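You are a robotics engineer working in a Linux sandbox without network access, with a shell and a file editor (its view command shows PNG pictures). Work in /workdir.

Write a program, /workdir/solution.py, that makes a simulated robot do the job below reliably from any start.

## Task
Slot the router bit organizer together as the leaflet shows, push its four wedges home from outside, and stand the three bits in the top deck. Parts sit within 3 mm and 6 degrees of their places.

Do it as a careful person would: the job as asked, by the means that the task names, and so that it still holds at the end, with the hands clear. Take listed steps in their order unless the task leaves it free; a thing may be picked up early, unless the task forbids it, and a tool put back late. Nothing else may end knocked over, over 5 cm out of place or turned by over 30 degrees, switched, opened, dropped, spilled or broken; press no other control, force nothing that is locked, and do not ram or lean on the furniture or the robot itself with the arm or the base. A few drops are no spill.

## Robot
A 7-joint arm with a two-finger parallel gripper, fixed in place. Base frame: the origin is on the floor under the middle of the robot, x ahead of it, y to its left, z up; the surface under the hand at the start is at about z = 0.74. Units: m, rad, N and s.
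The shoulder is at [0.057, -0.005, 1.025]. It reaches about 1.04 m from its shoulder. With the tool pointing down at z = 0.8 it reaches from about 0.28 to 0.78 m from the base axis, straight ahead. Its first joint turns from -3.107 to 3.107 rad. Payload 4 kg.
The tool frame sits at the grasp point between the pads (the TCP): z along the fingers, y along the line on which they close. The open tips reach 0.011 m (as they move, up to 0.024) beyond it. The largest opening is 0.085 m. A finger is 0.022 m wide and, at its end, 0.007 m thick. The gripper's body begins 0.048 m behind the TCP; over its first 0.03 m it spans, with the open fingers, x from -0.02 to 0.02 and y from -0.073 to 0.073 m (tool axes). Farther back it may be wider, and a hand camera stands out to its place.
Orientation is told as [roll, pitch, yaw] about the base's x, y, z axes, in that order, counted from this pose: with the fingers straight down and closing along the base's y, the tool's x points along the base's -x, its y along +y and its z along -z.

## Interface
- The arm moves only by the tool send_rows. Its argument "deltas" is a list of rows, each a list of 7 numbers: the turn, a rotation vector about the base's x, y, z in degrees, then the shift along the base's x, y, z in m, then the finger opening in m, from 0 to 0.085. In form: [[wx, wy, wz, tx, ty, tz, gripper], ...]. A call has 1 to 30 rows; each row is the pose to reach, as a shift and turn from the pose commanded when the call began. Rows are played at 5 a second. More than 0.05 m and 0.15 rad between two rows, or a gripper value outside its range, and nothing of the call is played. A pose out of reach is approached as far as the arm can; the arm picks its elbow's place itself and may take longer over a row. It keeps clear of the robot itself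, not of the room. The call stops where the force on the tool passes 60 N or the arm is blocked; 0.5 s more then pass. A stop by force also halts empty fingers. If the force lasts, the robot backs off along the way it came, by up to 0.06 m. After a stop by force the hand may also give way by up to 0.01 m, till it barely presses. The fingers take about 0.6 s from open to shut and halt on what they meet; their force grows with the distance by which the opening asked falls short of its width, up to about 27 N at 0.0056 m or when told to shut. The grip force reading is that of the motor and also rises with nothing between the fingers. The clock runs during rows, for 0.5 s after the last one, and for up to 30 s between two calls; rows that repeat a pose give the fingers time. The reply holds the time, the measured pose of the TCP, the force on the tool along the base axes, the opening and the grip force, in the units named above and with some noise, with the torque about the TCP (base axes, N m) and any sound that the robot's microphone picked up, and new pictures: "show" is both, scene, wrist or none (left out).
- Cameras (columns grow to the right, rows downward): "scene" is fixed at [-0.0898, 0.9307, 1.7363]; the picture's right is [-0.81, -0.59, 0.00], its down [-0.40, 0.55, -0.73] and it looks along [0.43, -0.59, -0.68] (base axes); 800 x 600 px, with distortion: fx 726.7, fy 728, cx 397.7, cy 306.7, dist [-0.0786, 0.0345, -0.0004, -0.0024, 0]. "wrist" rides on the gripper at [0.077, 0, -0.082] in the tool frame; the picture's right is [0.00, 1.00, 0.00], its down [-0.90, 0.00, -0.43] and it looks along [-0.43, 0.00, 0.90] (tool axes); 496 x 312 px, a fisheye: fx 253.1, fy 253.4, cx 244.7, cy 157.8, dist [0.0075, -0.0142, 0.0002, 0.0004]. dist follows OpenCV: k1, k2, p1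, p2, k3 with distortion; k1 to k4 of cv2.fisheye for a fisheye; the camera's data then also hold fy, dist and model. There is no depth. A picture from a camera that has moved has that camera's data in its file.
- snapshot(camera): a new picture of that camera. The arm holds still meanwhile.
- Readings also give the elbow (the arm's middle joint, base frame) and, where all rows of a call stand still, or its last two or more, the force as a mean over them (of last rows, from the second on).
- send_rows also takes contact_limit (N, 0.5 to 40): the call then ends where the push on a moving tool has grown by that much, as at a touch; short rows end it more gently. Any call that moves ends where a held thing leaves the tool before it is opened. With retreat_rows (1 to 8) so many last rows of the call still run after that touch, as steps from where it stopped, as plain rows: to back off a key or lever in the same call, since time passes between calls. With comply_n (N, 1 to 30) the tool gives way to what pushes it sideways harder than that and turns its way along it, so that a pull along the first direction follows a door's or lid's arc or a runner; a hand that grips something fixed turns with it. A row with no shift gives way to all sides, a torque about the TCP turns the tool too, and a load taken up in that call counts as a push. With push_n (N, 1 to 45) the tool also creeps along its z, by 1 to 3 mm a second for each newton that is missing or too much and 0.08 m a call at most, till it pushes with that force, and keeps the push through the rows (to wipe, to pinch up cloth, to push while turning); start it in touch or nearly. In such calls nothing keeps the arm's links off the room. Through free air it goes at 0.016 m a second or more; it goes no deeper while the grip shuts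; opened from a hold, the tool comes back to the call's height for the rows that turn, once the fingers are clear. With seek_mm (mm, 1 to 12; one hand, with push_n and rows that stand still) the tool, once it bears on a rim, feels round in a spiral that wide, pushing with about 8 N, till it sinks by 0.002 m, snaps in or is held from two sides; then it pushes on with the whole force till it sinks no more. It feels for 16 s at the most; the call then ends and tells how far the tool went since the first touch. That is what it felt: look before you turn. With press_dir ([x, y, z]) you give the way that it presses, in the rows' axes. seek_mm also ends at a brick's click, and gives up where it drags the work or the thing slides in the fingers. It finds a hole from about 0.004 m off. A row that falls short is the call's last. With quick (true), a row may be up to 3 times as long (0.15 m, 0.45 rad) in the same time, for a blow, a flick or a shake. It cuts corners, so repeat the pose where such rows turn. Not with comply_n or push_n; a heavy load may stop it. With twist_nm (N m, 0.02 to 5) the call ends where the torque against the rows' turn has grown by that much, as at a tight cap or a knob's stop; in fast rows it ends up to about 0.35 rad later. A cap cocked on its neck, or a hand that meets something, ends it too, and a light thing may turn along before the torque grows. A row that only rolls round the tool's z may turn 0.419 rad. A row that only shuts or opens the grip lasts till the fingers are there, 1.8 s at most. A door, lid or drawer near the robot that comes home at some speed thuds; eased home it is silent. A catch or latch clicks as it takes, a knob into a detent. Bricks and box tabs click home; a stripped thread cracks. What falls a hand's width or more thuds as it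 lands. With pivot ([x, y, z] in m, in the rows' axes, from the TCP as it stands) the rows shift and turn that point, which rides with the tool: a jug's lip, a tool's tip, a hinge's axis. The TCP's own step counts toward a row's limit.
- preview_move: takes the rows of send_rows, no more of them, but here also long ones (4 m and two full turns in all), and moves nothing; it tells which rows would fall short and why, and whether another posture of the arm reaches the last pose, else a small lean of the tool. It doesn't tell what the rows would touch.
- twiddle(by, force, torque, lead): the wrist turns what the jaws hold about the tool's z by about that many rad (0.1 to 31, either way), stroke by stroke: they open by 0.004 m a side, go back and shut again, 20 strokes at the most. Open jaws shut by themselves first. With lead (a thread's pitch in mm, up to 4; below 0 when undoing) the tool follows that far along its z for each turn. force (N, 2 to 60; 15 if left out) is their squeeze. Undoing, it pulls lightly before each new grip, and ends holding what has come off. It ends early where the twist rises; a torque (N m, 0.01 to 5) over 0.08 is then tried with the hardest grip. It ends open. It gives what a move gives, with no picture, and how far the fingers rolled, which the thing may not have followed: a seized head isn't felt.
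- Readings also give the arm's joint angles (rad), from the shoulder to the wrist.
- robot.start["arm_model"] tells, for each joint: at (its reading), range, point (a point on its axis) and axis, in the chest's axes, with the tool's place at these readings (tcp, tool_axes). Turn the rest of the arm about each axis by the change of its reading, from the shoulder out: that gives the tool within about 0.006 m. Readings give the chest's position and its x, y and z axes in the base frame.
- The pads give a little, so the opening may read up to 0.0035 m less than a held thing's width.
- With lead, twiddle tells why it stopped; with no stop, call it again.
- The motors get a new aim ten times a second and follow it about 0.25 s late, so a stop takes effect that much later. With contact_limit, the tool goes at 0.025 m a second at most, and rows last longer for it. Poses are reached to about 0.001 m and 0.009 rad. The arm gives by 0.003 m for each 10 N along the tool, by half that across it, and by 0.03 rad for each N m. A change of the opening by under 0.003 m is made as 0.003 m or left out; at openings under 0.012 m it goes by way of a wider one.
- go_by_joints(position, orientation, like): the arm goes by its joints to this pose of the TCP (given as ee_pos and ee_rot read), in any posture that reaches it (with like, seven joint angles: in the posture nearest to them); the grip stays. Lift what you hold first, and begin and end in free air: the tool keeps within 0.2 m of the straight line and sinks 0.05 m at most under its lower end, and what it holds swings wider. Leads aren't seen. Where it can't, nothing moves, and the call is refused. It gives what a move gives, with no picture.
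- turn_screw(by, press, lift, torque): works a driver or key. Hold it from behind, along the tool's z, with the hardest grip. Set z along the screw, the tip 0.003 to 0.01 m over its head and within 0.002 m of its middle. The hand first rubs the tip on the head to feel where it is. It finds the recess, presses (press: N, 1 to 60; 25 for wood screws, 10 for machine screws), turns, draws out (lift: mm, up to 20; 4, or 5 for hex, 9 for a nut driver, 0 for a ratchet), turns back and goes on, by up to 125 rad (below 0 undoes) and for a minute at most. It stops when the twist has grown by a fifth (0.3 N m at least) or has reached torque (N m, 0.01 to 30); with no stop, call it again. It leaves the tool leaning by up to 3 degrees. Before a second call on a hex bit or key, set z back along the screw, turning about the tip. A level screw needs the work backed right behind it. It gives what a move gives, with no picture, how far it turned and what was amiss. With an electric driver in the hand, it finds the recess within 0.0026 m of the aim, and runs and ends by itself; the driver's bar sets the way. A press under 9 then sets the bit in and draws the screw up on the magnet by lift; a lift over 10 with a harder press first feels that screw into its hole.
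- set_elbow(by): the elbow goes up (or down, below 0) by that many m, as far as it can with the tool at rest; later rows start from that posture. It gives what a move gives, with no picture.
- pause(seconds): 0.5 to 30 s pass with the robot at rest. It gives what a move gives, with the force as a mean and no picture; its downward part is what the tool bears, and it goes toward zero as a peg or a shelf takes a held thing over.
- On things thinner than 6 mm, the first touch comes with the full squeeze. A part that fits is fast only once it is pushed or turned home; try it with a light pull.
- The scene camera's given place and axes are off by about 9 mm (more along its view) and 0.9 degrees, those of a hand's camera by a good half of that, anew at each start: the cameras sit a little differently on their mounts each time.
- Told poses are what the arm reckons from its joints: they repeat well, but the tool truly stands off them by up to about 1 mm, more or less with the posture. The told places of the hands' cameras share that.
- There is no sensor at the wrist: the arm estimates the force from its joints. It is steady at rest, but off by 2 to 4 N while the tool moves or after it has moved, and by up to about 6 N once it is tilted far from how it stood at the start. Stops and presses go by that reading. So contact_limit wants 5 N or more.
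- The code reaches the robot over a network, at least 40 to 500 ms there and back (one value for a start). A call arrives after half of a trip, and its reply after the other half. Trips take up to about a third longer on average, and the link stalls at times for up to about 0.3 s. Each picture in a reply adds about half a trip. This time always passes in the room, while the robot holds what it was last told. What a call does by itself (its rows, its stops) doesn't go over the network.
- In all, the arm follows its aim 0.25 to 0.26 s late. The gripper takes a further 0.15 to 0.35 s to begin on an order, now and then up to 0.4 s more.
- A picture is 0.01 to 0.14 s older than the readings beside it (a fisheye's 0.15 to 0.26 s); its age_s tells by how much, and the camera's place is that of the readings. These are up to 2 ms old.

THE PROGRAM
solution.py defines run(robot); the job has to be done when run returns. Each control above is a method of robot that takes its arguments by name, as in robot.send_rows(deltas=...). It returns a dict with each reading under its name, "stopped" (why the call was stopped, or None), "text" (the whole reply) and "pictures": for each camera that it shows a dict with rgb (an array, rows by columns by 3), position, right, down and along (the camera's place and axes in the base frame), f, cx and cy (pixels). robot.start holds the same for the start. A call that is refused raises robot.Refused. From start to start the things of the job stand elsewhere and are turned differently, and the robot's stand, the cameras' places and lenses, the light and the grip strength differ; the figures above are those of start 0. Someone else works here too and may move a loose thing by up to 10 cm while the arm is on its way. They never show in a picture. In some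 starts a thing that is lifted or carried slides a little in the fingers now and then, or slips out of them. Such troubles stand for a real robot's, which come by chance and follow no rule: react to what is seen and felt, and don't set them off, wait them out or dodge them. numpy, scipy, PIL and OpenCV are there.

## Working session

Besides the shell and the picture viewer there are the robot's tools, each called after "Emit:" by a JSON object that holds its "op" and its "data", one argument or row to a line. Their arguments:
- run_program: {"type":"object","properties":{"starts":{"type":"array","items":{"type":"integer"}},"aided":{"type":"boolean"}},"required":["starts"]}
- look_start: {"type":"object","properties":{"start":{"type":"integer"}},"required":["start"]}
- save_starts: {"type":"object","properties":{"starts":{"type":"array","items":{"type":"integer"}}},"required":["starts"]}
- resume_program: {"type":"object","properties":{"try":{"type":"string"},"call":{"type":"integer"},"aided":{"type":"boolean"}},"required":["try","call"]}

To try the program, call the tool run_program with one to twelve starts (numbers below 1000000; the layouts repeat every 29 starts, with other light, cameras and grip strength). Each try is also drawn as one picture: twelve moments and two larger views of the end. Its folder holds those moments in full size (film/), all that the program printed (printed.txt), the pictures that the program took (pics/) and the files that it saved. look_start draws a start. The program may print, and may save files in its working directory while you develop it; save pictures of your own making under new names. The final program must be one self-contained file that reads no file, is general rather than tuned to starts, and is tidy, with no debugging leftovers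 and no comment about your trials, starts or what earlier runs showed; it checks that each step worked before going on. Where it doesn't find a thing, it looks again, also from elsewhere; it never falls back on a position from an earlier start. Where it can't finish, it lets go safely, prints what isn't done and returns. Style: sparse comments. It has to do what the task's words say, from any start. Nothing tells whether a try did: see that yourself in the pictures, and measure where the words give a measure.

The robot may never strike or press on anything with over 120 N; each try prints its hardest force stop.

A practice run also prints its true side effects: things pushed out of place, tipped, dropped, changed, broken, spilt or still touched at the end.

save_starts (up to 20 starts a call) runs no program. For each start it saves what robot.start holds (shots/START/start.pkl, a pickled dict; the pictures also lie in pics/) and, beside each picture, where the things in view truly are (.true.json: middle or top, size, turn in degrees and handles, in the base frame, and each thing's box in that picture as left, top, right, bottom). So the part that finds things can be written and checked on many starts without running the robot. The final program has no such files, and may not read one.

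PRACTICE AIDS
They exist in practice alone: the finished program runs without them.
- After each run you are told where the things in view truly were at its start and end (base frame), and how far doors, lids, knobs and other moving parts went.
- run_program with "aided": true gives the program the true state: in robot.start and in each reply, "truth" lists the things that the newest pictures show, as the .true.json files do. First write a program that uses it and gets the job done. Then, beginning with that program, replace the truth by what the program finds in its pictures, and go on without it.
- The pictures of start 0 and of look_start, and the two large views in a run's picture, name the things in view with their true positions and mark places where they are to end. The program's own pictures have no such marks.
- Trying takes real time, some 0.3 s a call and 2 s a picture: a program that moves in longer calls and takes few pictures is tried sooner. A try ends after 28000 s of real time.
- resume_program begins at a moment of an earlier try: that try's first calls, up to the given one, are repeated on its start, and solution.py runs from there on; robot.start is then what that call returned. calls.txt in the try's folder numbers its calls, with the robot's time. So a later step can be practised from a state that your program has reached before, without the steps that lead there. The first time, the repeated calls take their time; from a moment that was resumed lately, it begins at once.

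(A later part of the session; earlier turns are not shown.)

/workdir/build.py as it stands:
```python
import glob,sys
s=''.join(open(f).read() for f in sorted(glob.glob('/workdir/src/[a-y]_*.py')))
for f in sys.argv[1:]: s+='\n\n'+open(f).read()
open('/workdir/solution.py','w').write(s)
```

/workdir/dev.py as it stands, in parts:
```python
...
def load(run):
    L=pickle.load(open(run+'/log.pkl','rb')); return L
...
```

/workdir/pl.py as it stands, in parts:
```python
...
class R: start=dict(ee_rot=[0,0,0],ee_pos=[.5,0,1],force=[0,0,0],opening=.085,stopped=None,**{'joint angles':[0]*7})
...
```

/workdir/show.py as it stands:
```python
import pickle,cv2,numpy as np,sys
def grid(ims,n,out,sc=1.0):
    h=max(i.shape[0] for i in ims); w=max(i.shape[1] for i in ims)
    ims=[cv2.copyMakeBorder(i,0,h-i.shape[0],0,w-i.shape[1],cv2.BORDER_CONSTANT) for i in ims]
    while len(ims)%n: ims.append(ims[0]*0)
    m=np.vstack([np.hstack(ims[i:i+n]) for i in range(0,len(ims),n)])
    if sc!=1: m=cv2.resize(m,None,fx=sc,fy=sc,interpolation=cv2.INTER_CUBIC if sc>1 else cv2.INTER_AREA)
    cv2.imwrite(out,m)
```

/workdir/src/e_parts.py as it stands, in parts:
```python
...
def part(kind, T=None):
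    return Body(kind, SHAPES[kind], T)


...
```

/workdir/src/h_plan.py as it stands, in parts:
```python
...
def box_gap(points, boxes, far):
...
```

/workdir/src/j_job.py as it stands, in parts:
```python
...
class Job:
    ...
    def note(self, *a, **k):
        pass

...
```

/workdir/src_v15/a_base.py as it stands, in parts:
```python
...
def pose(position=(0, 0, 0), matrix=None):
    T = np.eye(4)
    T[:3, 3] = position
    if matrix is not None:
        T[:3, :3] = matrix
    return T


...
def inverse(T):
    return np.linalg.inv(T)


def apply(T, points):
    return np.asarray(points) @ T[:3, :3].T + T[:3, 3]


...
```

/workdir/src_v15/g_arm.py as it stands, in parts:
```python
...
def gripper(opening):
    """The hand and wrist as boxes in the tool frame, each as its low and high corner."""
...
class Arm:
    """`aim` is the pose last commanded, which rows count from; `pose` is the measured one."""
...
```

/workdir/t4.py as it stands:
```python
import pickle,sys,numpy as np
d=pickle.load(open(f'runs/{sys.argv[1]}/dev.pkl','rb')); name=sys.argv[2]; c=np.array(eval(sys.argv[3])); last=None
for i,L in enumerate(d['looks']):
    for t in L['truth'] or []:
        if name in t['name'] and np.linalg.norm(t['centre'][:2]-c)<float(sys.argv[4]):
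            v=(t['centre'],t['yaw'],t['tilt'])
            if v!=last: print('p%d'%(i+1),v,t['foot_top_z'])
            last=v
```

```bash
cd /workdir; cat src/h_plan.py
```

```text
# ---------------------------------------------------------------- planning grasps and ways

def either_way(centres, axis, width, cost, depth=8):
    return [(centre, axis * sign, width, depth, cost) for centre in centres for sign in (1, -1)]


# Pad centre, closing axis, width, how far the tips may pass the centre (mm), and a cost.
GRIPS = {
    'cheek': either_way([(0, 8, 58)], EX, 12, 0, 12) + either_way([(0, -22, 26), (0, 40, 56)], EX, 12, 2, 12)
    + either_way([(0, 31.5, 56)], EY, 60, 1) + either_way([(0, 31, 84), (0, -28.4, 52)], EY, 26, 2)
    + either_way([(0, y, 35) for y in (9, 55)], EZ, 70, 2)
    + either_way([(0, y, -4) for y in (-32, 32)], EY, 24, 4),
    'rail': [((-28, 0, 22), EY, 12, 12, 0), ((28, 0, 22), -EY, 12, 12, 0)]
    + either_way([(x, 0, 22) for x in (-48, 0, 48)], EY, 12, 1.2, 12)
    + either_way([(x, 0, 20) for x in (-90, 90)], EY, 12, 5, 12)
    + either_way([(x, 0, z) for x in (-90.75, 90.75) for z in (3, -2.5, -5.5)], EX, 18.5, 5)
    + either_way([(x, 0, 17.5) for x in (-40, 0, 40)], EZ, 35, 1)
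    + either_way([(x, 0, 17.5) for x in (-93, -58, -20, 20, 58, 93)], EZ, 35, 4),
    'deck': either_way([(0, 0, 6)], EY, 46, 0) + either_way([(x, 0, 6) for x in (-21, 21)], EY, 46, 0.6)
    + either_way([(x, 0, 6) for x in (-50, 50)], EY, 46, 3) + either_way([(x, 0, 6) for x in (-92, 92)], EY, 46, 6)
    + either_way([(x, y, 6) for x in (-94, -21, 21, 94) for y in (-10, 10)], EZ, 12, 4)
    + either_way([(x, 0, 6) for x in (-92.75, 92.75)], EX, 22.5, 6),
    'wedge': either_way([(17.5, 0, 10)], EY, 12, 0) + either_way([(x, 0, 10) for x in (13, 21)], EY, 12, 0.8)
    + either_way([(13, 0, 14)], EX, 18, 2, 3.5) + either_way([(13, 0, 10)], EZ, 20, 2)
    + either_way([(x, 0, 4.5) for x in (-18, -8, 2)], EY, 12, 5) + either_way([(0, 0, 4)], EX, 43.2, 5),
}
# How a part may be laid down between two grips; a wedge settles on its head's end from a slant.
LAYINGS = {'cheek': [turn(EY, QUARTER), turn(EY, -QUARTER)], 'rail': ON_SIDES,
           'wedge': [*ON_SIDES, turn(EY, QUARTER), turn(EY, 108 * DEG)]}
BACK = 0.05


def grips_of(body):
    """A bit is taken by its head, unless it stands on it; if it lies, so that a leaning pad's corner meets the head."""
    if body.kind not in BITS:
        return GRIPS[body.kind]
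    width = dict(zip(BITS, (25, 19, 16)))[body.kind]
    if abs(body.pose[2, 2]) < 0.7:
        grips, length = [], body.high[2] / MM
        for roll, (height, across, cost) in itertools.product(range(-32, 33, 8), ((28, width, 0), (14, 8, 2), (3, 8, 4))):
            grips += either_way([(0, 0, height)], rotation(EZ * roll * DEG) @ EX, across, cost + abs(roll) / 8)
        return grips + either_way([(0, 0, length / 2)], EZ, length, 5)
    height, width = (35, width) if body.pose[2, 2] > 0 else (12, 8)
    return [((0, 0, height), rotation(EZ * a * DEG) @ EX, width, 8, 0) for a in range(0, 360, 15)]


def backed(T, distance):
    return T @ shift(z=-distance)


def box_gap(points, boxes, far):
    gap = far
    for low, high in boxes:
        near = points[(points[:, 2] > low[2] - gap) & (points[:, 2] < high[2] + gap)]
        if len(near):
            gap = min(gap, np.sqrt((np.maximum(np.maximum(low - near, near - high), 0) ** 2).sum(1).min()))
    return gap


class Room:
    """The bench and the bodies on it, as obstacles."""

    def __init__(self, bodies):
        self.clouds = [body.cloud for body in bodies]
        self.bounds = np.array([(cloud.min(0), cloud.max(0)) for cloud in self.clouds]).reshape(-1, 2, 3)

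    def gap(self, T, boxes, far):
        """Clearance, up to far, of boxes in the frame T."""
        corners = apply(T, boxes[:, CORNERS, [0, 1, 2]])
        low, high = corners.min(1)[:, None] - far, corners.max(1)[:, None] + far
        near = ((low < self.bounds[:, 1]) & (high > self.bounds[:, 0])).all(-1)
        gap = min(far, corners[..., 2].min() - TABLE)
        for k in np.nonzero(near.any(0))[0]:
            if gap > 0:
                gap = box_gap(apply(inverse(T), self.clouds[k]), boxes[near[:, k]], gap)
        return gap

    def hand_gap(self, poses, opening, gap=3 * MM):
        boxes = gripper(opening)
        for T in poses:
            gap = self.gap(T, boxes, gap) if gap > 0 else gap
        return gap


class Goal:
    """Where a part is to end, and the straight way by which it gets there."""

    def __init__(self, T, way=-EZ, travel=0.0, seat=None, slot=None):
        self.pose, self.way, self.travel, self.seat, self.slot = T, way, travel, seat, slot

    def before(self, distance):
        return pose(-self.way * (self.travel + distance)) @ self.pose

    def miss(self, body):
        """How far a body is off the way to this goal, and how far short of it."""
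        short = (apply(self.pose, (body.low + body.high) / 2) - body.middle) @ self.way
        return moved(self.before(short - self.travel), body.pose, body), short


class Grasp:
    """`seat` is the hand's pose in the part's frame."""

    def __init__(self, seat, width, opening, release, goal, cost):
        self.seat, self.width, self.opening, self.release = seat, width, opening, release
        self.goal, self.cost = goal, cost


def lean_cost(rise):
    return (np.arccos(np.clip(-rise, -1, 1)) / (25 * DEG)) ** 2


def candidates(body, goals, grips):
    """Grasps that come from above both where the body is and at a goal, cheapest first."""
    found = []
    R = body.pose[:3, :3]
    own = apply(inverse(body.pose), body.cloud)
    lowest = (own @ R[2]).min()
    grounds = [(own @ g.pose[2, :3]).min() if g.seat is None else g.seat for g in goals]
    for centre, y, width, depth, cost in grips:
        if abs(R[2] @ y) > 0.7:
            continue
        centre, width, depth = np.array(centre) * MM, width * MM, depth * MM
        axis = np.eye(3)[np.abs(y).argmin()]
        square = min((s * e for e in (axis, np.cross(y, axis)) for s in (1, -1)), key=lambda e: e @ R[2])
        for lean in np.arange(-60, 61, 7.5):
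            z = rotation(y * lean * DEG) @ square
            x = np.cross(y, z)

            def room(up, ground):
                corner = 11 * MM * abs(x @ up) + max(2.5 * MM, 1.2 * MM + (width / 2 + 0.011) * abs(y @ up))
                return min(depth, (centre @ up - ground - corner) / max(-z @ up, 0.1))

            for goal, ground in zip(goals, grounds):
                up = goal.pose[2, :3]
                if max(z @ up, z @ R[2]) > -0.45 or abs(y @ up) > (0.3 if up[2] > 0.5 else 0.55):
                    continue
                # A wedge is best guided with the camera over the organizer.
                blind = 0.5 * (x @ goal.pose[:3, :3].T @ goal.way < 0 and goal.way[2] > -0.5)
                price = cost + blind + lean_cost(z @ R[2]) + lean_cost(z @ up) * (3 if goal.slot else 1)
                for less in (0, 3 * MM):
                    reach = min(room(R[2], lowest), room(up, ground)) - less
                    lack = max(0, 1.2 * MM - reach - 11 * MM * abs(x @ R[2]))
                    if lack <= (0 if goal.slot or body.kind in BITS else 3 * MM) and reach > -7 * MM:
                        seat = pose(centre + z * (reach - tip_reach(width)), np.c_[x, y, z])
                        found.append((price + 60 * (depth - reach) + 200 * less + 2000 * lack, seat, width, goal))
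    return sorted(found, key=lambda entry: entry[0])


def reach_cost(poses):
    margin = min(posture(T)[1] for T in poses)
    return np.inf if margin < 0.05 else 12 * max(0, 0.45 - margin) ** 2


def opening_cost(room, poses, width, plays):
    """The best opening for fingers that come or go along the poses, with its cost."""
    best = np.inf, 0
    for play in plays:
        opening = min(width + 2 * play, OPEN)
        gap = room.hand_gap(poses, opening)
        if gap > 0.8 * MM:
            best = min(best, (max(2.4 * MM / gap - 1, 0) + 0.1 * (plays[0] - play) / MM, opening))
        if gap > 2.0 * MM:
            break
    return best


def plan_grasp(body, goals, bodies, limit=25.0, grips=None):
    """The cheapest grasp that can take the body and bring it to one of the goals, or None."""
    here, there = Room(bodies), Room([other for other in bodies if other is not body])
    best, known = None, {}

    def judge(room, T, width, plays, passed):
        key = room is here, (T + 0.123).round(4).tobytes()
        if key not in known:
            poses = [backed(T, d) for d in (0, 0.012, 0.027, BACK)] + passed
            cost = reach_cost([T, *poses[3:], shift(z=0.025) @ poses[-1]])
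            extra, opening = opening_cost(room, poses, width, np.array(plays) * MM) if cost < limit else (0, 0)
            known[key] = cost + extra, opening, posture(T)[0][6]
        return known[key]

    for price, seat, width, goal in candidates(body, goals, grips or grips_of(body)):
        if price >= limit:
            break
        start = body.pose @ seat
        price += 3 * sum(np.abs(start - missed)[:3].max(0) @ [1, 1, 1, 30] < 0.5 for missed in body.missed)
        taking, opening, roll = judge(here, start, width, (9, 6, 4, 2.2), [start])
        if price + taking < limit:
            passed = [goal.before(d) @ seat for d in (0, 0.015)]
            leaving, release, end_roll = judge(there, goal.pose @ seat, width, (6, 4, 2.2), passed)
            price += taking + leaving + 0.04 * abs(roll - end_roll)
            if price < limit:
                best, limit = Grasp(seat, width, opening, release, goal, price), price
    return best


def plan_shove(body, bodies):
    """Two hand poses between which the shut fingers push the body into the open, or None."""
    others = [other for other in bodies if other is not body]
    room, rest = Room(bodies), Room(others)
    cloud, middle, things = body.cloud, body.middle, np.vstack(rest.clouds)
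    things = things[things[:, 2] > cloud[:, 2].min() + 4 * MM]
    solid, plan = cKDTree(things), cKDTree(things[:, :2])
    spare, moves = min(solid.query(cloud)[0].min() - MM, 3 * MM), []
    for angle in np.arange(24) * np.pi / 12:
        way = rotation(EZ * angle) @ EX
        for length in np.arange(1, 14) * 0.01:
            if solid.query(cloud + way * length, distance_upper_bound=0.01)[0].min() < spare:
                break
            end = (middle + way * length)[:2]
            remote = max(abs(np.linalg.norm(end) - 0.55) - 0.1, 0)
            if length > 0.035:
                moves.append((0.2 * length + remote - min(plan.query(end)[0], 0.09), angle, length))
    for _, angle, length in sorted(moves)[:60]:
        way = rotation(EZ * angle) @ EX
        behind = middle + way * (((cloud - middle) @ way).min() - 0.018)
        for lean, side, spin in itertools.product((0, 18 * DEG, 32 * DEG), *[np.arange(4) * QUARTER] * 2):
            R = rotation(rotation(EZ * (angle + side)) @ EX * lean) @ hand_pose(behind, angle + spin + QUARTER)[:3, :3]
            tip = np.r_[behind[:2], cloud[:, 2].min() + 2.5 * MM + 11 * MM * np.sin(lean)]
            start = backed(pose(tip, R), tip_reach(0))
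            end = pose(way * (length + 0.008)) @ start
            down, across, up = (between(A, B, 0.015) for A, B in
                                ((backed(start, BACK), start), (start, end), (end, backed(end, BACK))))
            if (reach_cost([down[0], start, end, up[-1]]) < 2 and room.hand_gap(down, 0) > 1.5 * MM
                    and rest.hand_gap(across + up, 0) > 1.5 * MM):
                return start, end
    return None


def slot_goals(slot, frame):
    return [Goal(frame @ slot.place @ S, frame[:3, :3] @ slot.way, slot.travel, slot.seat if S[2, 2] > 0 else None, slot)
            for S in SYMMETRIES.get(slot.kind, [np.eye(4)])]


def reachable(c):
    """The polar pose, drawn in as far as the arm's reach asks."""
    c = c.copy()
    while c[1] > 0.45 and posture(unpolar(c))[1] < 0.12:
        c[1] -= 0.01
    return c


def routes(a, b):
    yield [a, b]
    for height in (0.86, 0.92, 0.98, 1.06):
        for radius in (None, 0.52):
            ends = [reachable(np.r_[c[:2], max(c[2], height), c[3:]]) for c in (a, b)]
            middle = [np.r_[c[0], min(c[1], radius), c[2], 0, 0, c[5]] for c in ends] if radius else []
            yield [a, ends[0], *middle, ends[1], b]


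def plan_route(room, start, roll, end, opening, held=None):
    """Row poses from start to end that keep the hand, and a held (seat, box), clear of the room."""
    boxes, wanted = gripper(opening), 0.03

    def gap(T):
        hand = room.gap(T, boxes, wanted)
        return min(hand, room.gap(T @ held[0], held[1], wanted)) if held else hand

    spares = [(T[:3, 3], gap(T) - MM) for T in (start, end)]
    best = -np.inf, None
    for stops in routes(polar(start, roll), polar(end, posture(end)[0][6])):
        poses = [T for a, b in zip(stops, stops[1:]) for T in sweep(a, b, 0.35)]
        joints, margins = zip(*map(posture, [start] + poses + [end]))
        score = 0.0
        if min(margins) < min(0.02, margins[0], margins[-1]) or np.abs(np.diff(joints[1:], axis=0)).max(initial=0) > 1:
            score = -0.02
        for T in poses[::-1]:
            if score > best[0]:
                need = min(wanted, *(spare + 0.3 * np.linalg.norm(T[:3, 3] - p) for p, spare in spares))
                free = gap(T)
                score = min(score, free - need - (0.03 if free < min(MM, need) else 0))
        if score > best[0]:
            best = score, stops
        if score > -MM:
            break
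    return [T for a, b in zip(best[1], best[1][1:]) for T in sweep(a, b)]
```

```bash
cd /workdir; cat ev.py lg.sh sg.sh; ls runs | tail -5; ls runs/$(ls runs | tail -1)
```

```text
import sys,re,glob
# one line per run: compact event list
for d in sorted(glob.glob(f'runs/{sys.argv[1]}_start*'),key=lambda s:int(s.split('start')[1])):
    if len(sys.argv)>2 and d.split('start')[1] not in sys.argv[2:]: continue
    o=[]
    for l in open(d+'/log.txt'):
        w=l.split()
        if len(w)<4 or not w[0].isdigit(): continue
        p=w[2]
        if w[3]=='take': o.append('|'+w[4][:2]+('>aside' if 'aside' in l else '')+p)
        elif w[3]=='push': o.append('%.0f'%float(w[5]))
        elif w[3]=='pinch': o.append('P%.1f'%float(w[5]))
        elif w[3]=='hunt': o.append('hunt'+w[5])
        elif w[3] in('INJECT','SHOVE','SLID','SLIPPED','REFUSED','TRAVEL','SAG','PARK','LOST','AUDIT'): o.append(w[3]+p)
        elif w[3] in('confirm','track') and w[4]=='False': o.append('no-'+w[3]+p)
        elif w[3]=='refind': o.append('refind'+p)
        elif w[3]=='took' and w[4]=='False': o.append('x')
        elif w[3]=='TEXT': o.append('T:'+' '.join(w[4:9]))
        elif w[3]=='END': o.append('END %ss real %s cpu %s'%(w[0],w[5],w[7]))
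    print(d.split('start')[1]+':',' '.join(o))
#!/bin/bash
# lg.sh RUN [from] [to] : compact log
sed -n "${2:-1},${3:-\$}p" runs/$1/log.txt | grep -v -e 'jump' -e 'STOP stopped in row .*: the force on the tool changed' | sed -e 's/  */ /g' -e 's/\[ /[/g' -e 's/ \]/]/g' | cut -c1-${W:-170}
#!/bin/bash
# sg.sh RUN from to [grep -v patterns]
./lg.sh $1 | awk -v a=$2 -v b=$3 '{p=substr($3,2)+0} p>=a && p<=b' | grep -v -e FILL -e ' trk ' $4 | sed 's/ F \[.*//' | cut -d' ' -f3- | cut -c1-${C:-140}
018_start61
018_start62
018_start63
018_start64
018_start65
calls.txt
dev.pkl
film
film.png
log.txt
pics
printed.txt
solution.py
```

```bash
cd /workdir; python ev.py 018 61 59 62 63; ./sg.sh 018_start61 104 135
```

```text
59: |chp9 1 |chp18 INJECTp22 T:heard: thud SLIPPEDp22 hunt0.5 no-confirmp25 hunt0.34 hunt0.55 refindp37 |chp37 -0 |rap46 INJECTp50 T:heard: thud SLIPPEDp50 hunt0.37 refindp53 |rap53 INJECTp57 T:heard: thud SLIPPEDp57 hunt0.59 refindp60 |ra>asidep60 |ra>asidep65 INJECTp69 SLIPPEDp69 hunt0.73 refindp72 |ra>asidep72 no-confirmp75 x |ra>asidep75 |ra>asidep80 REFUSEDp84 |rap85 1 |dep94 0 |dep103 -0 |wep112 INJECTp116 SLIPPEDp116 refindp119 |we>asidep119 |we>asidep124 x |we>asidep127 no-confirmp128 refindp131 x |we>asidep131 SLIPPEDp135 refindp138 |wep138 13 P29.6 |wep146 12 P29.6 |wep154 12 P29.6 |we>asidep162 |wep167 12 P29.6 |blp175 SLIPPEDp179 refindp182 |blp182 0 |rep191 1 |yep200 2 AUDITp209 END 1180s real 1678 cpu 195
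61: |chp9 1 |chp18 1 |rap27 -1 SLIDp34 |dep36 0 |dep45 1 |wep54 INJECTp58 T:heard: thud SLIPPEDp58 refindp61 |we>asidep61 |we>asidep66 x |we>asidep69 x |we>asidep72 x |we>asidep73 INJECTp77 SLIPPEDp77 refindp80 |we>asidep80 |we>asidep85 |wep90 14 P29.5 |wep98 12 P29.5 |wep106 INJECTp110 SLIPPEDp110 refindp113 |we>asidep113 x |we>asidep115 x |we>asidep117 x |we>asidep119 x |we>asidep121 x |we>asidep123 x |we>asidep125 x |we>asidep127 x |we>asidep129 x |we>asidep131 INJECTp135 SLIPPEDp135 refindp138 |we>asidep138 |we>asidep143 x |we>asidep146 no-confirmp147 refindp150 x |we>asidep150 |we>asidep155 no-confirmp157 refindp160 x |we>asidep160 END 1119s real 1486 cpu 169
62: |chp9 INJECTp13 T:heard: thud SLIPPEDp13 hunt0.63 refindp16 |ch>asidep16 |ch>asidep21 INJECTp25 SLIPPEDp25 hunt0.72 refindp28 |ch>asidep28 |chp33 0 |chp42 no-confirmp43 hunt0.28 no-confirmp46 hunt0.64 refindp52 x |chp52 0 |ra>asidep61 INJECTp65 SLIPPEDp65 hunt0.26 refindp68 |rap68 -2 SLIDp75 |dep77 -0 |dep86 INJECTp90 T:heard: thud SLIPPEDp90 hunt0.46 refindp93 |dep93 0 |wep102 INJECTp106 T:heard: thud SLIPPEDp106 refindp109 |we>asidep109 x |we>asidep112 no-confirmp113 refindp116 x |we>asidep116 |we>asidep121 x |we>asidep124 x |we>asidep125 |wep130 12 P29.7 |wep138 12 P29.7 |wep146 12 P29.7 |wep154 12 P29.7 |rep162 1 |blp171 no-confirmp172 refindp175 x |yep175 1 |bl>asidep184 x |bl>asidep186 |bl>asidep191 |blp196 1 AUDITp205 END 1314s real 1817 cpu 194
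63: |chp9 INJECTp13 SLIPPEDp13 hunt0.71 refindp16 |ch>asidep16 |chp21 INJECTp25 T:heard: thud SLIPPEDp25 hunt0.68 refindp28 |ch>asidep28 |ch>asidep33 |chp38 INJECTp42 T:heard: thud SLIPPEDp42 hunt0.67 refindp45 |ch>asidep45 |chp50 SLIPPEDp54 hunt0.58 refindp57 |chp57 SLIDp63 -0 SLIDp65 |chp67 0 |rap76 INJECTp80 SLIPPEDp80 hunt0.73 refindp83 |ra>asidep83 x |ra>asidep85 |rap90 no-confirmp92 hunt0.71 refindp95 x |rap95 no-confirmp97 hunt0.71 refindp100 x |rap100 no-confirmp102 hunt0.7 refindp105 x |rap105 1 |dep114 SLIPPEDp118 hunt0.8 refindp121 |dep121 INJECTp125 SLIPPEDp125 hunt0.36 refindp128 |dep128 0 |dep137 0 |wep146 SAGp151 12 P29.6 |wep154 12 P29.6 |wep162 12 P29.6 |wep170 12 P29.6 |yep178 3 |blp187 0 |rep196 3 AUDITp205 END 1285s real 1659 cpu 159
p104 track True [0.06 0.15 0.01 0.09 -0.1 -0.06] [-0.19 0.2 0.05 -0.04 -0.06 -0.23]
p104 miss astray 1.14 short 29.92
p104 push short 11.9 off [11.9 -0.03 0.2] rot [0.24 0.13 -0.2]
p105 track True [-0.31 -0.13 0.07 0.04 -0.05 -0.12] [-0.17 -0. 0.02 -0.02 -0.05 -0.06]
p105 miss astray 0.6 short 12.23
p106 track True [-0.01 -0.12 -0.21 -0.01 0.16 -0.05] [-0.13 0.11 0.03 -0.03 0.06 -0.13]
p106 pinch opening 29.5
p106 adopt lower wedge of the right cheek astray 0.6 short -0.5
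p106 take wedge [482. -161. 750.] cost 0.5 lean 1 open 30/24 seat [17.5 0. 27.] -> top wedge of the left cheek
p107 conf s [0.63 0.66 0.83 0.]
p107 confirm True [-0.42 -0.36 -0.03 -0.06 0.18 0.34] z 739.7
p108 conf s [0.66 0.55 0.88 0.]
p108 confirm True [0.31 -0.13 0.06 -0.28 0.39 -0.07] z 739.8
p109 conf s [0.67 0.7 0.87 0.]
p109 confirm True [0.32 -0.2 0.34 -0.49 -0.21 -0.05] z 740.2
p110 gripped d [0.14 0.46 -0.36 -0.04 0.11 0.08] s 0.51
p110 took True opening 11.5
p110 INJECT 13 19
p110 SLIPPED
p113 track True [-0.11 0.13 -0.04 0.05 0.01 0.06]
p113 refind wedge True [641. 117. 746.] [0.02 -1. -0.03]
p113 take wedge [641. 117. 746.] cost 16.4 lean 9 open 38/32 seat [10.1 -22.3 10.] -> aside
p114 conf s [0.55 0.68 0.86 9.]
p114 confirm True [0.13 -0.01 -0.65 0.03 -0.43 0.09] z 740.4
p115 conf s [0.68 0.88 0.91 0.]
p115 confirm True [-0.64 0.59 0.45 -0.13 0.8 0.11] z 739.8
p115 took False opening 38.5
p115 take wedge [640. 117. 746.] cost 19.5 lean 8 open 38/32 seat [10.1 -22.3 10.] -> aside
p116 conf s [0.51 0.58 0.88 9.]
p116 confirm True [0.23 -0.11 -0.11 0.02 -0.75 0.11] z 739.9
p117 conf s [0.64 0.59 0.94 0.]
p117 confirm True [-0.35 -0.12 0.04 -0.35 0.5 -0.49] z 739.9
p117 took False opening 38.5
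p117 take wedge [640. 117. 746.] cost 23.3 lean 9 open 38/32 seat [10.1 -22.3 10.] -> aside
p118 conf s [0.45 0.48 0.85 0.]
p118 confirm True [-1.11 0.09 -0.4 0.02 -0.78 0.12] z 739.9
p119 conf s [0.64 0.52 0.93 0.]
p119 confirm True [0.89 0.51 0.41 -0.23 0.42 0.64] z 739.2
p119 took False opening 38.5
p119 take wedge [640. 117. 745.] cost 25.3 lean 8 open 38/32 seat [10.1 -22.3 10.] -> aside
p120 conf s [0.51 0.65 0.86 9.]
p120 confirm True [0.65 -0.18 -0.3 0.04 -1.57 0.1] z 739.4
p121 conf s [0.66 0.59 0.93 0.]
p121 confirm True [-0.7 0.22 0.22 -0.58 1.39 -0.2] z 739.0
p121 took False opening 38.5
p121 take wedge [640. 117. 745.] cost 28.4 lean 8 open 38/32 seat [10.1 -22.3 10.] -> aside
p122 conf s [0.48 0.43 0.87 0.]
p122 confirm True [-1.1 0.05 0.18 0.03 -0.87 0.13] z 738.9
p123 conf s [0.65 0.59 0.95 0.]
p123 confirm True [0.93 0.06 -0.07 0.01 0.9 0.34] z 738.9
p123 took False opening 38.5
p123 take wedge [640. 117. 745.] cost 31.5 lean 8 open 38/32 seat [10.1 -22.3 10.] -> aside
p124 conf s [0.46 0.5 0.86 0.]
p124 confirm True [-0.66 0. -0.05 0.06 0.04 0.12] z 738.8
p125 conf s [0.48 0.3 0.93 0.]
p125 confirm True [0.31 0.34 0.14 -0.13 0.26 0.59] z 738.2
p125 took False opening 38.2
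p125 take wedge [639. 117. 745.] cost 34.8 lean 7 open 38/32 seat [10.1 -22.3 10.] -> aside
p126 conf s [0.5 0.52 0.88 0.]
p126 confirm True [-0.33 0.06 0.04 0.03 -1.06 0.23] z 738.1
p127 conf s [0.63 0.59 0.94 0.]
p127 confirm True [0.77 -0.11 0.02 0.4 1.02 -0.62] z 738.6
p127 took False opening 38.5
p127 take wedge [640. 117. 745.] cost 37.5 lean 8 open 38/32 seat [10.1 -22.3 10.] -> aside
p128 conf s [0.52 0.71 0.88 10.]
p128 confirm True [0.13 0.11 0.08 0.03 0.3 0.1] z 738.4
p129 conf s [0.63 0.71 0.94 0.]
p129 confirm True [0.36 -1. -0.35 0.35 -0.26 -0.04] z 739.6
p129 took False opening 38.5
p129 take wedge [640. 117. 746.] cost 40.2 lean 7 open 38/32 seat [10.1 -22.3 10.] -> aside
p130 conf s [0.45 0.4 0.87 0.]
p130 confirm True [-0.42 -0.18 -0.14 0.05 -0.4 0.29] z 739.7
p131 conf s [0.53 0.33 0.93 0.]
p131 confirm True [-0.19 0.22 0.18 -0.12 0.21 0.47] z 739.2
p131 took False opening 38.5
p131 take wedge [640. 117. 746.] cost 43.2 lean 7 open 38/32 seat [10.1 -22.3 10.] -> aside
p132 conf s [0.53 0.66 0.87 9.]
p132 confirm True [0.79 -0.21 -0.12 0.03 -0.5 0.1] z 739.4
p133 conf s [0.65 0.81 0.92 0.]
p133 confirm True [-0.26 -0.13 -0.17 -0.33 0.16 0.6] z 739.2
p134 conf s [0.58 0.62 0.93 0.]
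p134 confirm True [-0.66 1.14 0.27 0.11 0.41 0.91] z 737.8
p135 gripped d [0.38 0.09 -0.49 0.04 0.06 -0.16] s 0.41
p135 took True opening 20.2
p135 INJECT 2 9
p135 SLIPPED
```

```bash
cd /workdir; awk '{p=substr($3,2)+0} p>=113 && p<=122' runs/018_start61/log.txt | grep -e STOP -e take -e TEXT | cut -c1-220; awk '{p=substr($3,2)+0} p>=66 && p<=74' runs/018_start61/log.txt | grep -e STOP -e take -e took -e TEXT -e gripped| cut -c1-220; cat src/g_arm.py
```

```text
693 c351 p113  take wedge [641. 117. 746.] cost 16.4 lean 9 open 38/32 seat [ 10.1 -22.3  10. ] -> aside
714 c358 p115   STOP stopped in row 7: the force on the tool changed by as much as was asked; the commanded pos F [-0.2 -0.2  5.5]
716 c360 p115  take wedge [640. 117. 746.] cost 19.5 lean 8 open 38/32 seat [ 10.1 -22.3  10. ] -> aside
734 c367 p117   STOP stopped in row 8: the force on the tool changed by as much as was asked; the commanded pos F [-1.9  0.1  5. ]
738 c369 p117  take wedge [640. 117. 746.] cost 23.3 lean 9 open 38/32 seat [ 10.1 -22.3  10. ] -> aside
756 c376 p119   STOP stopped in row 7: the force on the tool changed by as much as was asked; the commanded pos F [-0.5  0.9  4.5]
759 c378 p119  take wedge [640. 117. 745.] cost 25.3 lean 8 open 38/32 seat [ 10.1 -22.3  10. ] -> aside
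776 c385 p121   STOP stopped in row 7: the force on the tool changed by as much as was asked; the commanded pos F [-0.2 -1.5  5.7]
779 c387 p121  take wedge [640. 117. 745.] cost 28.4 lean 8 open 38/32 seat [ 10.1 -22.3  10. ] -> aside
356 c178 p66  take wedge [ 344. -425.  746.] cost 11.7 lean 45 open 36/30 seat [13.  21.7 35.7] -> aside
379 c191 p69  took False opening 36.0
379 c191 p69  take wedge [ 342. -426.  746.] cost 11.8 lean 46 open 36/30 seat [13.  21.8 35.8] -> aside
404 c204 p72  took False opening 36.0
404 c204 p72  take wedge [ 343. -425.  746.] cost 13.1 lean 32 open 36/30 seat [13.  23.3 27.5] -> aside
417 c208 p73  took False opening 85.3
417 c208 p73  take wedge [ 343. -425.  746.] cost 11.9 lean 38 open 36/30 seat [13.  22.8 31.5] -> aside


# ---------------------------------------------------------------- arm

DOWN = np.diag([-1.0, 1.0, -1.0])
SHOULDER = np.array([0.06, 0.0, 1.025])
UPPER_ARM, FOREARM, WRIST = 0.4208, 0.3143, 0.3095
JOINT_LIMITS = np.array([3.05, 2.19, 3.05, 2.53, 3.05, 2.04, 3.05])
OPEN = 0.085
LENS = np.array([0.077, 0.0, -0.082])


def hand_pose(position, yaw, lean=0.0):
    """Fingers down; the camera looks along yaw, and lean tips the fingers that way too."""
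    return pose(position, rotation(EZ * yaw) @ rotation(-EY * lean) @ DOWN)


def euler(T):
    R = T[:3, :3] @ DOWN
    return [np.arctan2(R[2, 1], R[2, 2]), -np.arcsin(np.clip(R[2, 0], -1, 1)), np.arctan2(R[1, 0], R[0, 0])]


def posture(T):
    """Elbow-up joint angles for a hand pose and their least room to a limit; below 0 it's out of reach."""
    w = T[:3, 3] - WRIST * T[:3, 2] - SHOULDER
    span = np.linalg.norm(w)
    bend = np.arccos(np.clip((span ** 2 - UPPER_ARM ** 2 - FOREARM ** 2) / (2 * UPPER_ARM * FOREARM), -1, 1))
    q1 = np.arctan2(w[1], w[0])
    q2 = np.arccos(w[2] / span) - np.arctan2(FOREARM * np.sin(bend), UPPER_ARM + FOREARM * np.cos(bend))
    M = (rotation(EZ * q1) @ rotation(EY * (q2 + bend))).T @ T[:3, :3] * [-1, -1, 1]
    q = np.array([q1, q2, 0, bend, -np.arctan2(M[1, 2], M[0, 2]), np.arccos(np.clip(M[2, 2], -1, 1)),
                  -np.arctan2(M[2, 1], -M[2, 0])])
    return q, min((JOINT_LIMITS - np.abs(q)).min(), 2 * (bend - 0.47), q[5] - 0.15, 1.9 - abs(q[4]))


def tip_reach(opening):
    return -0.033 + np.sqrt(0.0575 ** 2 - (opening / 2 - 0.0057) ** 2)


def gripper(opening):
    """The hand and wrist as boxes in the tool frame, each as its low and high corner."""
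    half, tip = opening / 2 / MM, tip_reach(opening) / MM
    finger = [(11, half, half + 8, tip - 14, tip), (11, half, half + 15, tip - 37, tip - 14),
              (14, half + 1, half + 25, tip - 45, tip - 37), (20, half + 1, half + 32, -62, tip - 45)]
    wide = max(half + 32, 64)
    boxes = [((-x, y0, z0), (x, y1, z1)) for x, a, b, z0, z1 in finger for y0, y1 in ((a, b), (-b, -a))]
    boxes += [((-22, -wide, -80), (22, wide, -48)), ((-44, -64, -130), (44, 64, -80)),
              ((40, -27, -130), (102, 27, -68)), ((-48, -48, -330), (48, 48, -130)), ((0, -47, -200), (90, 47, -130))]
    return np.array(boxes) * MM


def hand_body(T, opening, holding):
    """What the hand hides from its camera."""
    boxes = gripper(opening)[:9] / MM + [[-1.5], [1.5]]
    if holding:
        boxes[:8:2, 0, 1] += 2.5
        boxes[1:8:2, 1, 1] -= 2.5
    return Body('hand', [block(*box.T) for box in boxes], T)


def between(A, B, step=0.04, swing=0.12):
    """Poses along the straight way from A to B, without A."""
    move, spin = B[:3, 3] - A[:3, 3], rotvec(B[:3, :3] @ A[:3, :3].T)
    n = int(max(1, np.ceil(np.linalg.norm(move) / step), np.ceil(np.linalg.norm(spin) / swing)))
    return [pose(A[:3, 3] + move * t, rotation(spin * t) @ A[:3, :3]) for t in np.arange(1, n + 1) / n]


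def polar(T, roll):
    """A hand pose as azimuth, radius, height, tilt (2) and spin, with the spin nearest to that wrist roll."""
    x, y = T[:2, 3] - SHOULDER[:2]
    azimuth = np.arctan2(y, x)
    R = rotation(-EZ * azimuth) @ T[:3, :3] @ DOWN
    tilt = unit(np.cross(EZ, R[:, 2])) * np.arccos(np.clip(R[2, 2], -1, 1))
    spin = roll + wrap(heading(rotation(-tilt) @ R) + np.pi - roll)
    return np.array([azimuth, np.hypot(x, y), T[2, 3], tilt[0], tilt[1], spin])


def unpolar(c):
    R = rotation(EZ * c[0]) @ rotation([c[3], c[4], 0]) @ rotation(EZ * (c[5] - np.pi)) @ DOWN
    return pose((SHOULDER[0] + c[1] * np.cos(c[0]), c[1] * np.sin(c[0]), c[2]), R)


def sweep(a, b, pace=1.0):
    """Row poses from one polar pose to another, with short steps at both ends."""
    marks = [unpolar(a + (b - a) * t) for t in np.linspace(0, 1, 9)]
    length, angle = np.max([apart(A, B) for A, B in zip(marks, marks[1:])], 0) * 8
    n = int(np.ceil(max(length / 0.042, angle / 0.13) / pace - 0.01))
    return [unpolar(a + (b - a) * min((k + 0.4) / (n - 0.2), 1)) for k in range(n + 1)] if n else []


class Arm:
    """`aim` is the pose last commanded, which rows count from; `pose` is the measured one."""

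    def __init__(self, robot):
        self.robot = robot
        self.grip = OPEN
        self.note(robot.start)
        self.aim = self.pose

    def note(self, reply):
        roll, pitch, yaw = reply['ee_rot']
        self.pose = pose(reply['ee_pos'], rotation(EZ * yaw) @ rotation(EY * pitch) @ rotation(EX * roll) @ DOWN)
        self.joints = np.array(reply['joint angles'])
        self.force = np.array(reply['force'])
        self.opening = reply['opening']
        self.stopped = reply['stopped']

    def follow(self, poses, grips=None, **options):
        """Play poses as rows; False if the arm was stopped or fell short."""
        grips = np.full(len(poses), self.grip) if grips is None else grips
        for first in range(0, len(poses), 30):
            rows = [[*(rotvec(T[:3, :3] @ self.aim[:3, :3].T) / DEG), *(T[:3, 3] - self.aim[:3, 3]), grip]
                    for T, grip in zip(poses[first:first + 30], grips[first:])]
            self.note(self.robot.send_rows(deltas=np.round(rows, 6).tolist(), **options))
            self.aim, self.grip = poses[first + len(rows) - 1], rows[-1][6]
            distance, angle = apart(self.aim, self.pose)
            if self.stopped or distance > 6 * MM or angle > 2.5 * DEG:
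                self.aim = self.pose
                return False
            if not options:
                self.aim = self.aim @ twist(0.3 * untwist(inverse(self.aim) @ self.pose))
        return True

    def glide(self, T, step=0.02, **options):
        return self.follow(between(self.aim, T, step, min(0.12, step * 6)) + [T], **options)

    def nudge(self, move, step=0.02, **options):
        return self.glide(pose(move) @ self.aim, step, **options)

    def jump(self, T):
        """Go by the joints into the elbow-up posture."""
        try:
            self.note(self.robot.go_by_joints(position=T[:3, 3].tolist(), orientation=[float(a) for a in euler(T)],
                                              like=posture(T)[0].tolist()))
        except self.robot.Refused:
            return False
        self.aim = self.pose
        return not self.stopped

    def fingers(self, opening):
        self.follow([self.aim] * 2, [float(np.clip(opening, 0, OPEN))] * 2)
```

```bash
cd /workdir; python rv.py 018_start61 "[113,114,132,133,66,67,68,71]" 4 0.9; python t4.py 018_start61 wedge "[0.64,0.117]" 0.05 | head; sed -n 354,360p runs/018_start61/calls.txt | cut -c1-260
```

```text
p111 ([0.641, 0.117, 0.746], 6.0, 90) [0.74, 0.752]
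p135 ([0.64, 0.117, 0.746], 8.0, 90) [0.74, 0.752]
354 706.8 s send_rows
355 707.0 s snapshot
356 709.6 s send_rows
357 711.4 s send_rows
358 713.5 s send_rows
359 714.6 s send_rows
360 716.5 s send_rows
```

View /workdir/v/a.jpg

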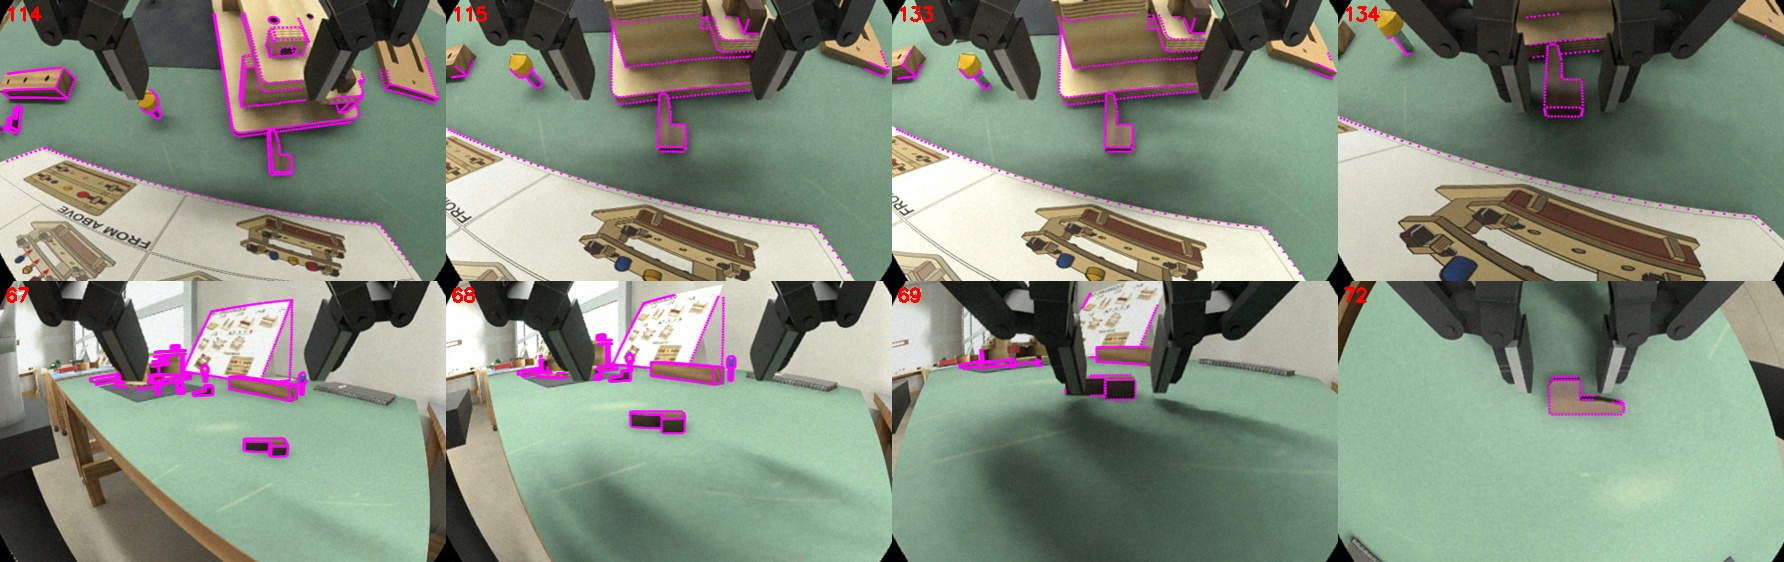

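```bash
cd /workdir; cat dev.py | head -60; cat pl.py; cat t4.py
```

```text
import glob,pickle,json,sys,time
for f in sorted(glob.glob('/workdir/src/[a-y]_*.py')): exec(compile(open(f).read(),f,'exec'))
from show import grid
np.set_printoptions(precision=4,suppress=True,linewidth=160)
def overlay(view,bodies,others=(),sc=2,crop=True,pad=14):
    im=cv2.resize(view.rgb[:,:,::-1],None,fx=sc,fy=sc,interpolation=cv2.INTER_CUBIC); al=[]
    for b in bodies:
        P,uv,n=outline(b,view,[*bodies,*others]); al.append(uv)
        for u in uv: cv2.circle(im,tuple(np.round(((u+.5)*sc-.5)*16).astype(int)),10,(255,0,255),-1,cv2.LINE_AA,4)
    al=np.vstack(al) if al else []
    if crop and len(al):
        a=np.maximum(al.min(0)-pad,0)*sc; b=(al.max(0)+pad)*sc; im=im[int(a[1]):int(b[1]),int(a[0]):int(b[0])]
    return im[::-1,::-1].copy() if view.fisheye else im
def six(v): return np.round(np.r_[np.array(v[:3])*1e3,np.array(v[3:6])/DEG],2)
from geo import gridded
def rect(v,T,xr,yr,res,step=.01):
    xs=np.arange(xr[0],xr[1],res); ys=np.arange(yr[1],yr[0],-res); P=apply(T,np.stack(np.broadcast_arrays(xs[None],ys[:,None],0.),-1)); uv=v.project(P).astype(np.float32)
    im=cv2.remap(v.rgb,uv,None,cv2.INTER_CUBIC)
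    return gridded(im,xr,yr,res,step) if step else im[:,:,::-1].copy()
NAMES={'organizer floor':'floor','stepped cheek':'cheek','notched rail':'rail','drilled deck':'deck','locking wedge':'wedge','red router bit':'red bit','yellow router bit':'yellow bit','blue router bit':'blue bit'}
def from_truth(t):
    k=NAMES[t['name']]; b=part(k); T=flat(*t['centre'],t['yaw']*DEG); b.pose=T@pose(-(b.low+b.high)/2); return b
def load(run):
    L=pickle.load(open(run+'/log.pkl','rb')); return L
SURVEYS=[1,2,3,4,6,8,13,15,17,20,25,26]
def fit_dims(fn,d,T,views,others=(),S=np.r_[3*MM,3*MM,.3*MM,.1*DEG,.1*DEG,2*DEG],reaches=(5,3,2),n=4,sig=3.):
    b=Body('x',fn(d),T)
    for it in range(n):
        b.solids=fn(d); f=Fit([b],[S],views,others,reaches=reaches)
        keys=list(d); P0=b.solids[0].points; tree=cKDTree(P0); D=[]
        for key in keys:
            e=dict(d); e[key]+=.001; P1=fn(e)[0].points
            if len(P1)!=len(P0): e[key]-=.002; D.append((P0-fn(e)[0].points)/.001)
            else: D.append((P1-P0)/.001)
        D=np.array(D); Js=[];rs=[]; nv=len(views)
        for mk in f.marks:
            i,j,pts,_,nr,noise,_,gl=mk; miss,q,seat=f._misses(mk); sl=pixel_slopes(f.views[j],q,nr); own=sl@seat[:3,:3]
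            J=np.zeros((len(pts),len(keys)+6+7*nv)); J[:,:len(keys)]=np.einsum('knd,nd->nk',D[:,tree.query(pts)[1]],own)
            J[:,len(keys):len(keys)+6]=np.c_[own,np.cross(pts,own)]; o=len(keys)+6+7*j; J[:,o:o+7]=np.c_[-sl,-np.cross(q,sl),-gl]
            w=1/(1+(miss/(reaches[-1]*.4))**2)/noise; Js.append(J*w[:,None]); rs.append(miss*w)
        J=np.vstack(Js);r=np.concatenate(rs); H=J.T@J+np.diag(np.r_[[sig]*len(keys),S,np.tile(Fit.SHAKE,nv)]**-2.)
        g=J.T@r; g[len(keys)+6:]+=f.shaken.ravel()/np.tile(Fit.SHAKE,nv)**2
        dx=-np.linalg.solve(H,g); sd=np.sqrt(np.diag(np.linalg.inv(H)))
        for key,x in zip(keys,dx): d[key]+=x
    print(f.support,b.pose[:3,3],heading(b.pose)/DEG,' '.join('%s=%.2f(%.2f)'%(key,d[key],s) for key,s in zip(keys,sd))); return b
def mkview(l,mount):
    v=View(l[1],mount); v.hand=l[2]
    v.covers=[Body('hand',[block(*(b.T/MM+[-2,2])) for b in gripper(l[3])[:9]],l[2])]
    g=bench_colour(v); v.tints=tints(v,g if g is not None else np.array([130,155,130])); return v
from dev import *
import re
exec(open('hook.py').read().split('class _Robot')[0].replace("open('log.txt', 'w')","None"))
class R: start=dict(ee_rot=[0,0,0],ee_pos=[.5,0,1],force=[0,0,0],opening=.085,stopped=None,**{'joint angles':[0]*7})
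def job(run,k):
    j=Job(R()); _restore(j,pickle.load(open(f'runs/{run}/dev.pkl','rb'))['states'][k]); return j
def plan(j,tag=''):
    slots=next(s for s in ([x for x in st if not x.body] for st in j.steps) if s); out=[]
    for leg in range(5):
        t=time.time()
        b,g=j.choose(slots)
        if not g: out.append('FAIL %.0fs'%(time.time()-t)); break
        T=b.pose@g.seat; U=g.goal.pose@g.seat
        out.append('%s c%.1f l%.0f/%.0f o%.0f %s %.0fs'%(b.kind[:4],g.cost,np.arccos(-T[2,2])/DEG,np.arccos(-U[2,2])/DEG,g.opening*1e3,'slot' if g.goal.slot else (g.goal.pose[[0,1,2],[3,3,2]]).round(2),time.time()-t))
        if g.goal.slot: break
        b.pose=g.goal.pose; level_spin(b); j.fallen=b
    print(tag,' | '.join(out),flush=True)
if __name__=='__main__':
    for a in sys.argv[1:]:
        run,k=a.split(':'); plan(job(run,int(k)),a)
import pickle,sys,numpy as np
d=pickle.load(open(f'runs/{sys.argv[1]}/dev.pkl','rb')); name=sys.argv[2]; c=np.array(eval(sys.argv[3])); last=None
for i,L in enumerate(d['looks']):
    for t in L['truth'] or []:
        if name in t['name'] and np.linalg.norm(t['centre'][:2]-c)<float(sys.argv[4]):
            v=(t['centre'],t['yaw'],t['tilt'])
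            if v!=last: print('p%d'%(i+1),v,t['foot_top_z'])
            last=v
```

```bash
cd /workdir; cat > q1.py <<'E'
from dev import *
d=pickle.load(open('runs/018_start61/dev.pkl','rb')); L=d['looks'][133]
H=L['hand']; print(H.round(3))
from pl import *
bodies=[part('floor',np.array(L['floor']))]+[part(k,np.array(T)) for k,T in L['loose']+L['scenery']]
j=Job(R())
bodies+=[part(s.kind,np.array(T)) for s,T in zip(j.slots,L['slots']) if T is not None]
for i,b in enumerate(gripper(.038)):
    o=[(round(box_gap(apply(inverse(H),x.cloud),[b],.05)*1e3,1),x.kind) for x in bodies]
    print(i,(b*1e3).round().ravel(),sorted(o)[:3])
E
python q1.py
```

```text
[[ 0.986  0.133  0.105  0.651]
 [ 0.136 -0.99  -0.028  0.119]
 [ 0.1    0.042 -0.994  0.768]
 [ 0.     0.     0.     1.   ]]
0 [-11.  19.   9.  11.  27.  23.] [(np.float64(8.6), 'wedge'), (np.float64(21.2), 'floor'), (np.float64(29.9), 'leaflet')]
1 [-11. -27.   9.  11. -19.  23.] [(np.float64(9.3), 'wedge'), (np.float64(26.1), 'floor'), (np.float64(40.4), 'leaflet')]
2 [-11.  19. -14.  11.  34.   9.] [(np.float64(10.4), 'wedge'), (np.float64(20.7), 'floor'), (np.float64(33.9), 'leaflet')]
3 [-11. -34. -14.  11. -19.   9.] [(np.float64(11.2), 'wedge'), (np.float64(26.1), 'floor'), (np.float64(32.6), 'deck')]
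4 [-14.  20. -22.  14.  44. -14.] [(np.float64(29.7), 'wedge'), (np.float64(31.2), 'floor'), (np.float64(40.3), 'deck')]
5 [-14. -44. -22.  14. -20. -14.] [(np.float64(27.1), 'deck'), (np.float64(30.9), 'wedge'), (np.float64(32.9), 'floor')]
6 [-20.  20. -62.  20.  51. -22.] [(np.float64(10.3), 'deck'), (np.float64(32.2), 'cheek'), (np.float64(35.7), 'floor')]
7 [-20. -51. -62.  20. -20. -22.] [(np.float64(17.1), 'deck'), (np.float64(19.3), 'deck'), (np.float64(24.2), 'wedge')]
8 [-22. -64. -80.  22.  64. -48.] [(np.float64(7.5), 'deck'), (np.float64(19.1), 'deck'), (np.float64(22.2), 'wedge')]
9 [ -44.  -64. -130.   44.   64.  -80.] [(np.float64(6.4), 'deck'), (np.float64(7.4), 'cheek'), (np.float64(18.6), 'wedge')]
10 [  40.  -27. -130.  102.   27.  -68.] [(np.float64(9.6), 'leaflet'), (50.0, 'block'), (50.0, 'blue bit')]
11 [ -48.  -48. -330.   48.   48. -130.] [(np.float64(38.2), 'cheek'), (50.0, 'block'), (50.0, 'blue bit')]
12 [   0.  -47. -200.   90.   47. -130.] [(50.0, 'block'), (50.0, 'blue bit'), (50.0, 'cheek')]
```

```bash
cd /workdir; cp -r src src_v16; cat > probe.py <<'E'
def run(robot):
    arm = Arm(robot)
    arm.grip = 0.038
    np.set_printoptions(precision=3, suppress=True, linewidth=200)
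    print(arm.pose)
    for k in range(16):
        r = robot.send_rows(deltas=[[0, 0, 0, *(arm.pose[:3, 2] * 0.002), 0.038]] * 3)
        arm.note(r)
        print(k, np.array(r['ee_pos']), np.array(r['force']), np.array(r['torque']), r['stopped'])
        if r['force'][2] > 14:
            break
    robot.snapshot(camera='scene')
    robot.snapshot(camera='wrist')
E
python build.py probe.py
```

```text
(no output)
```

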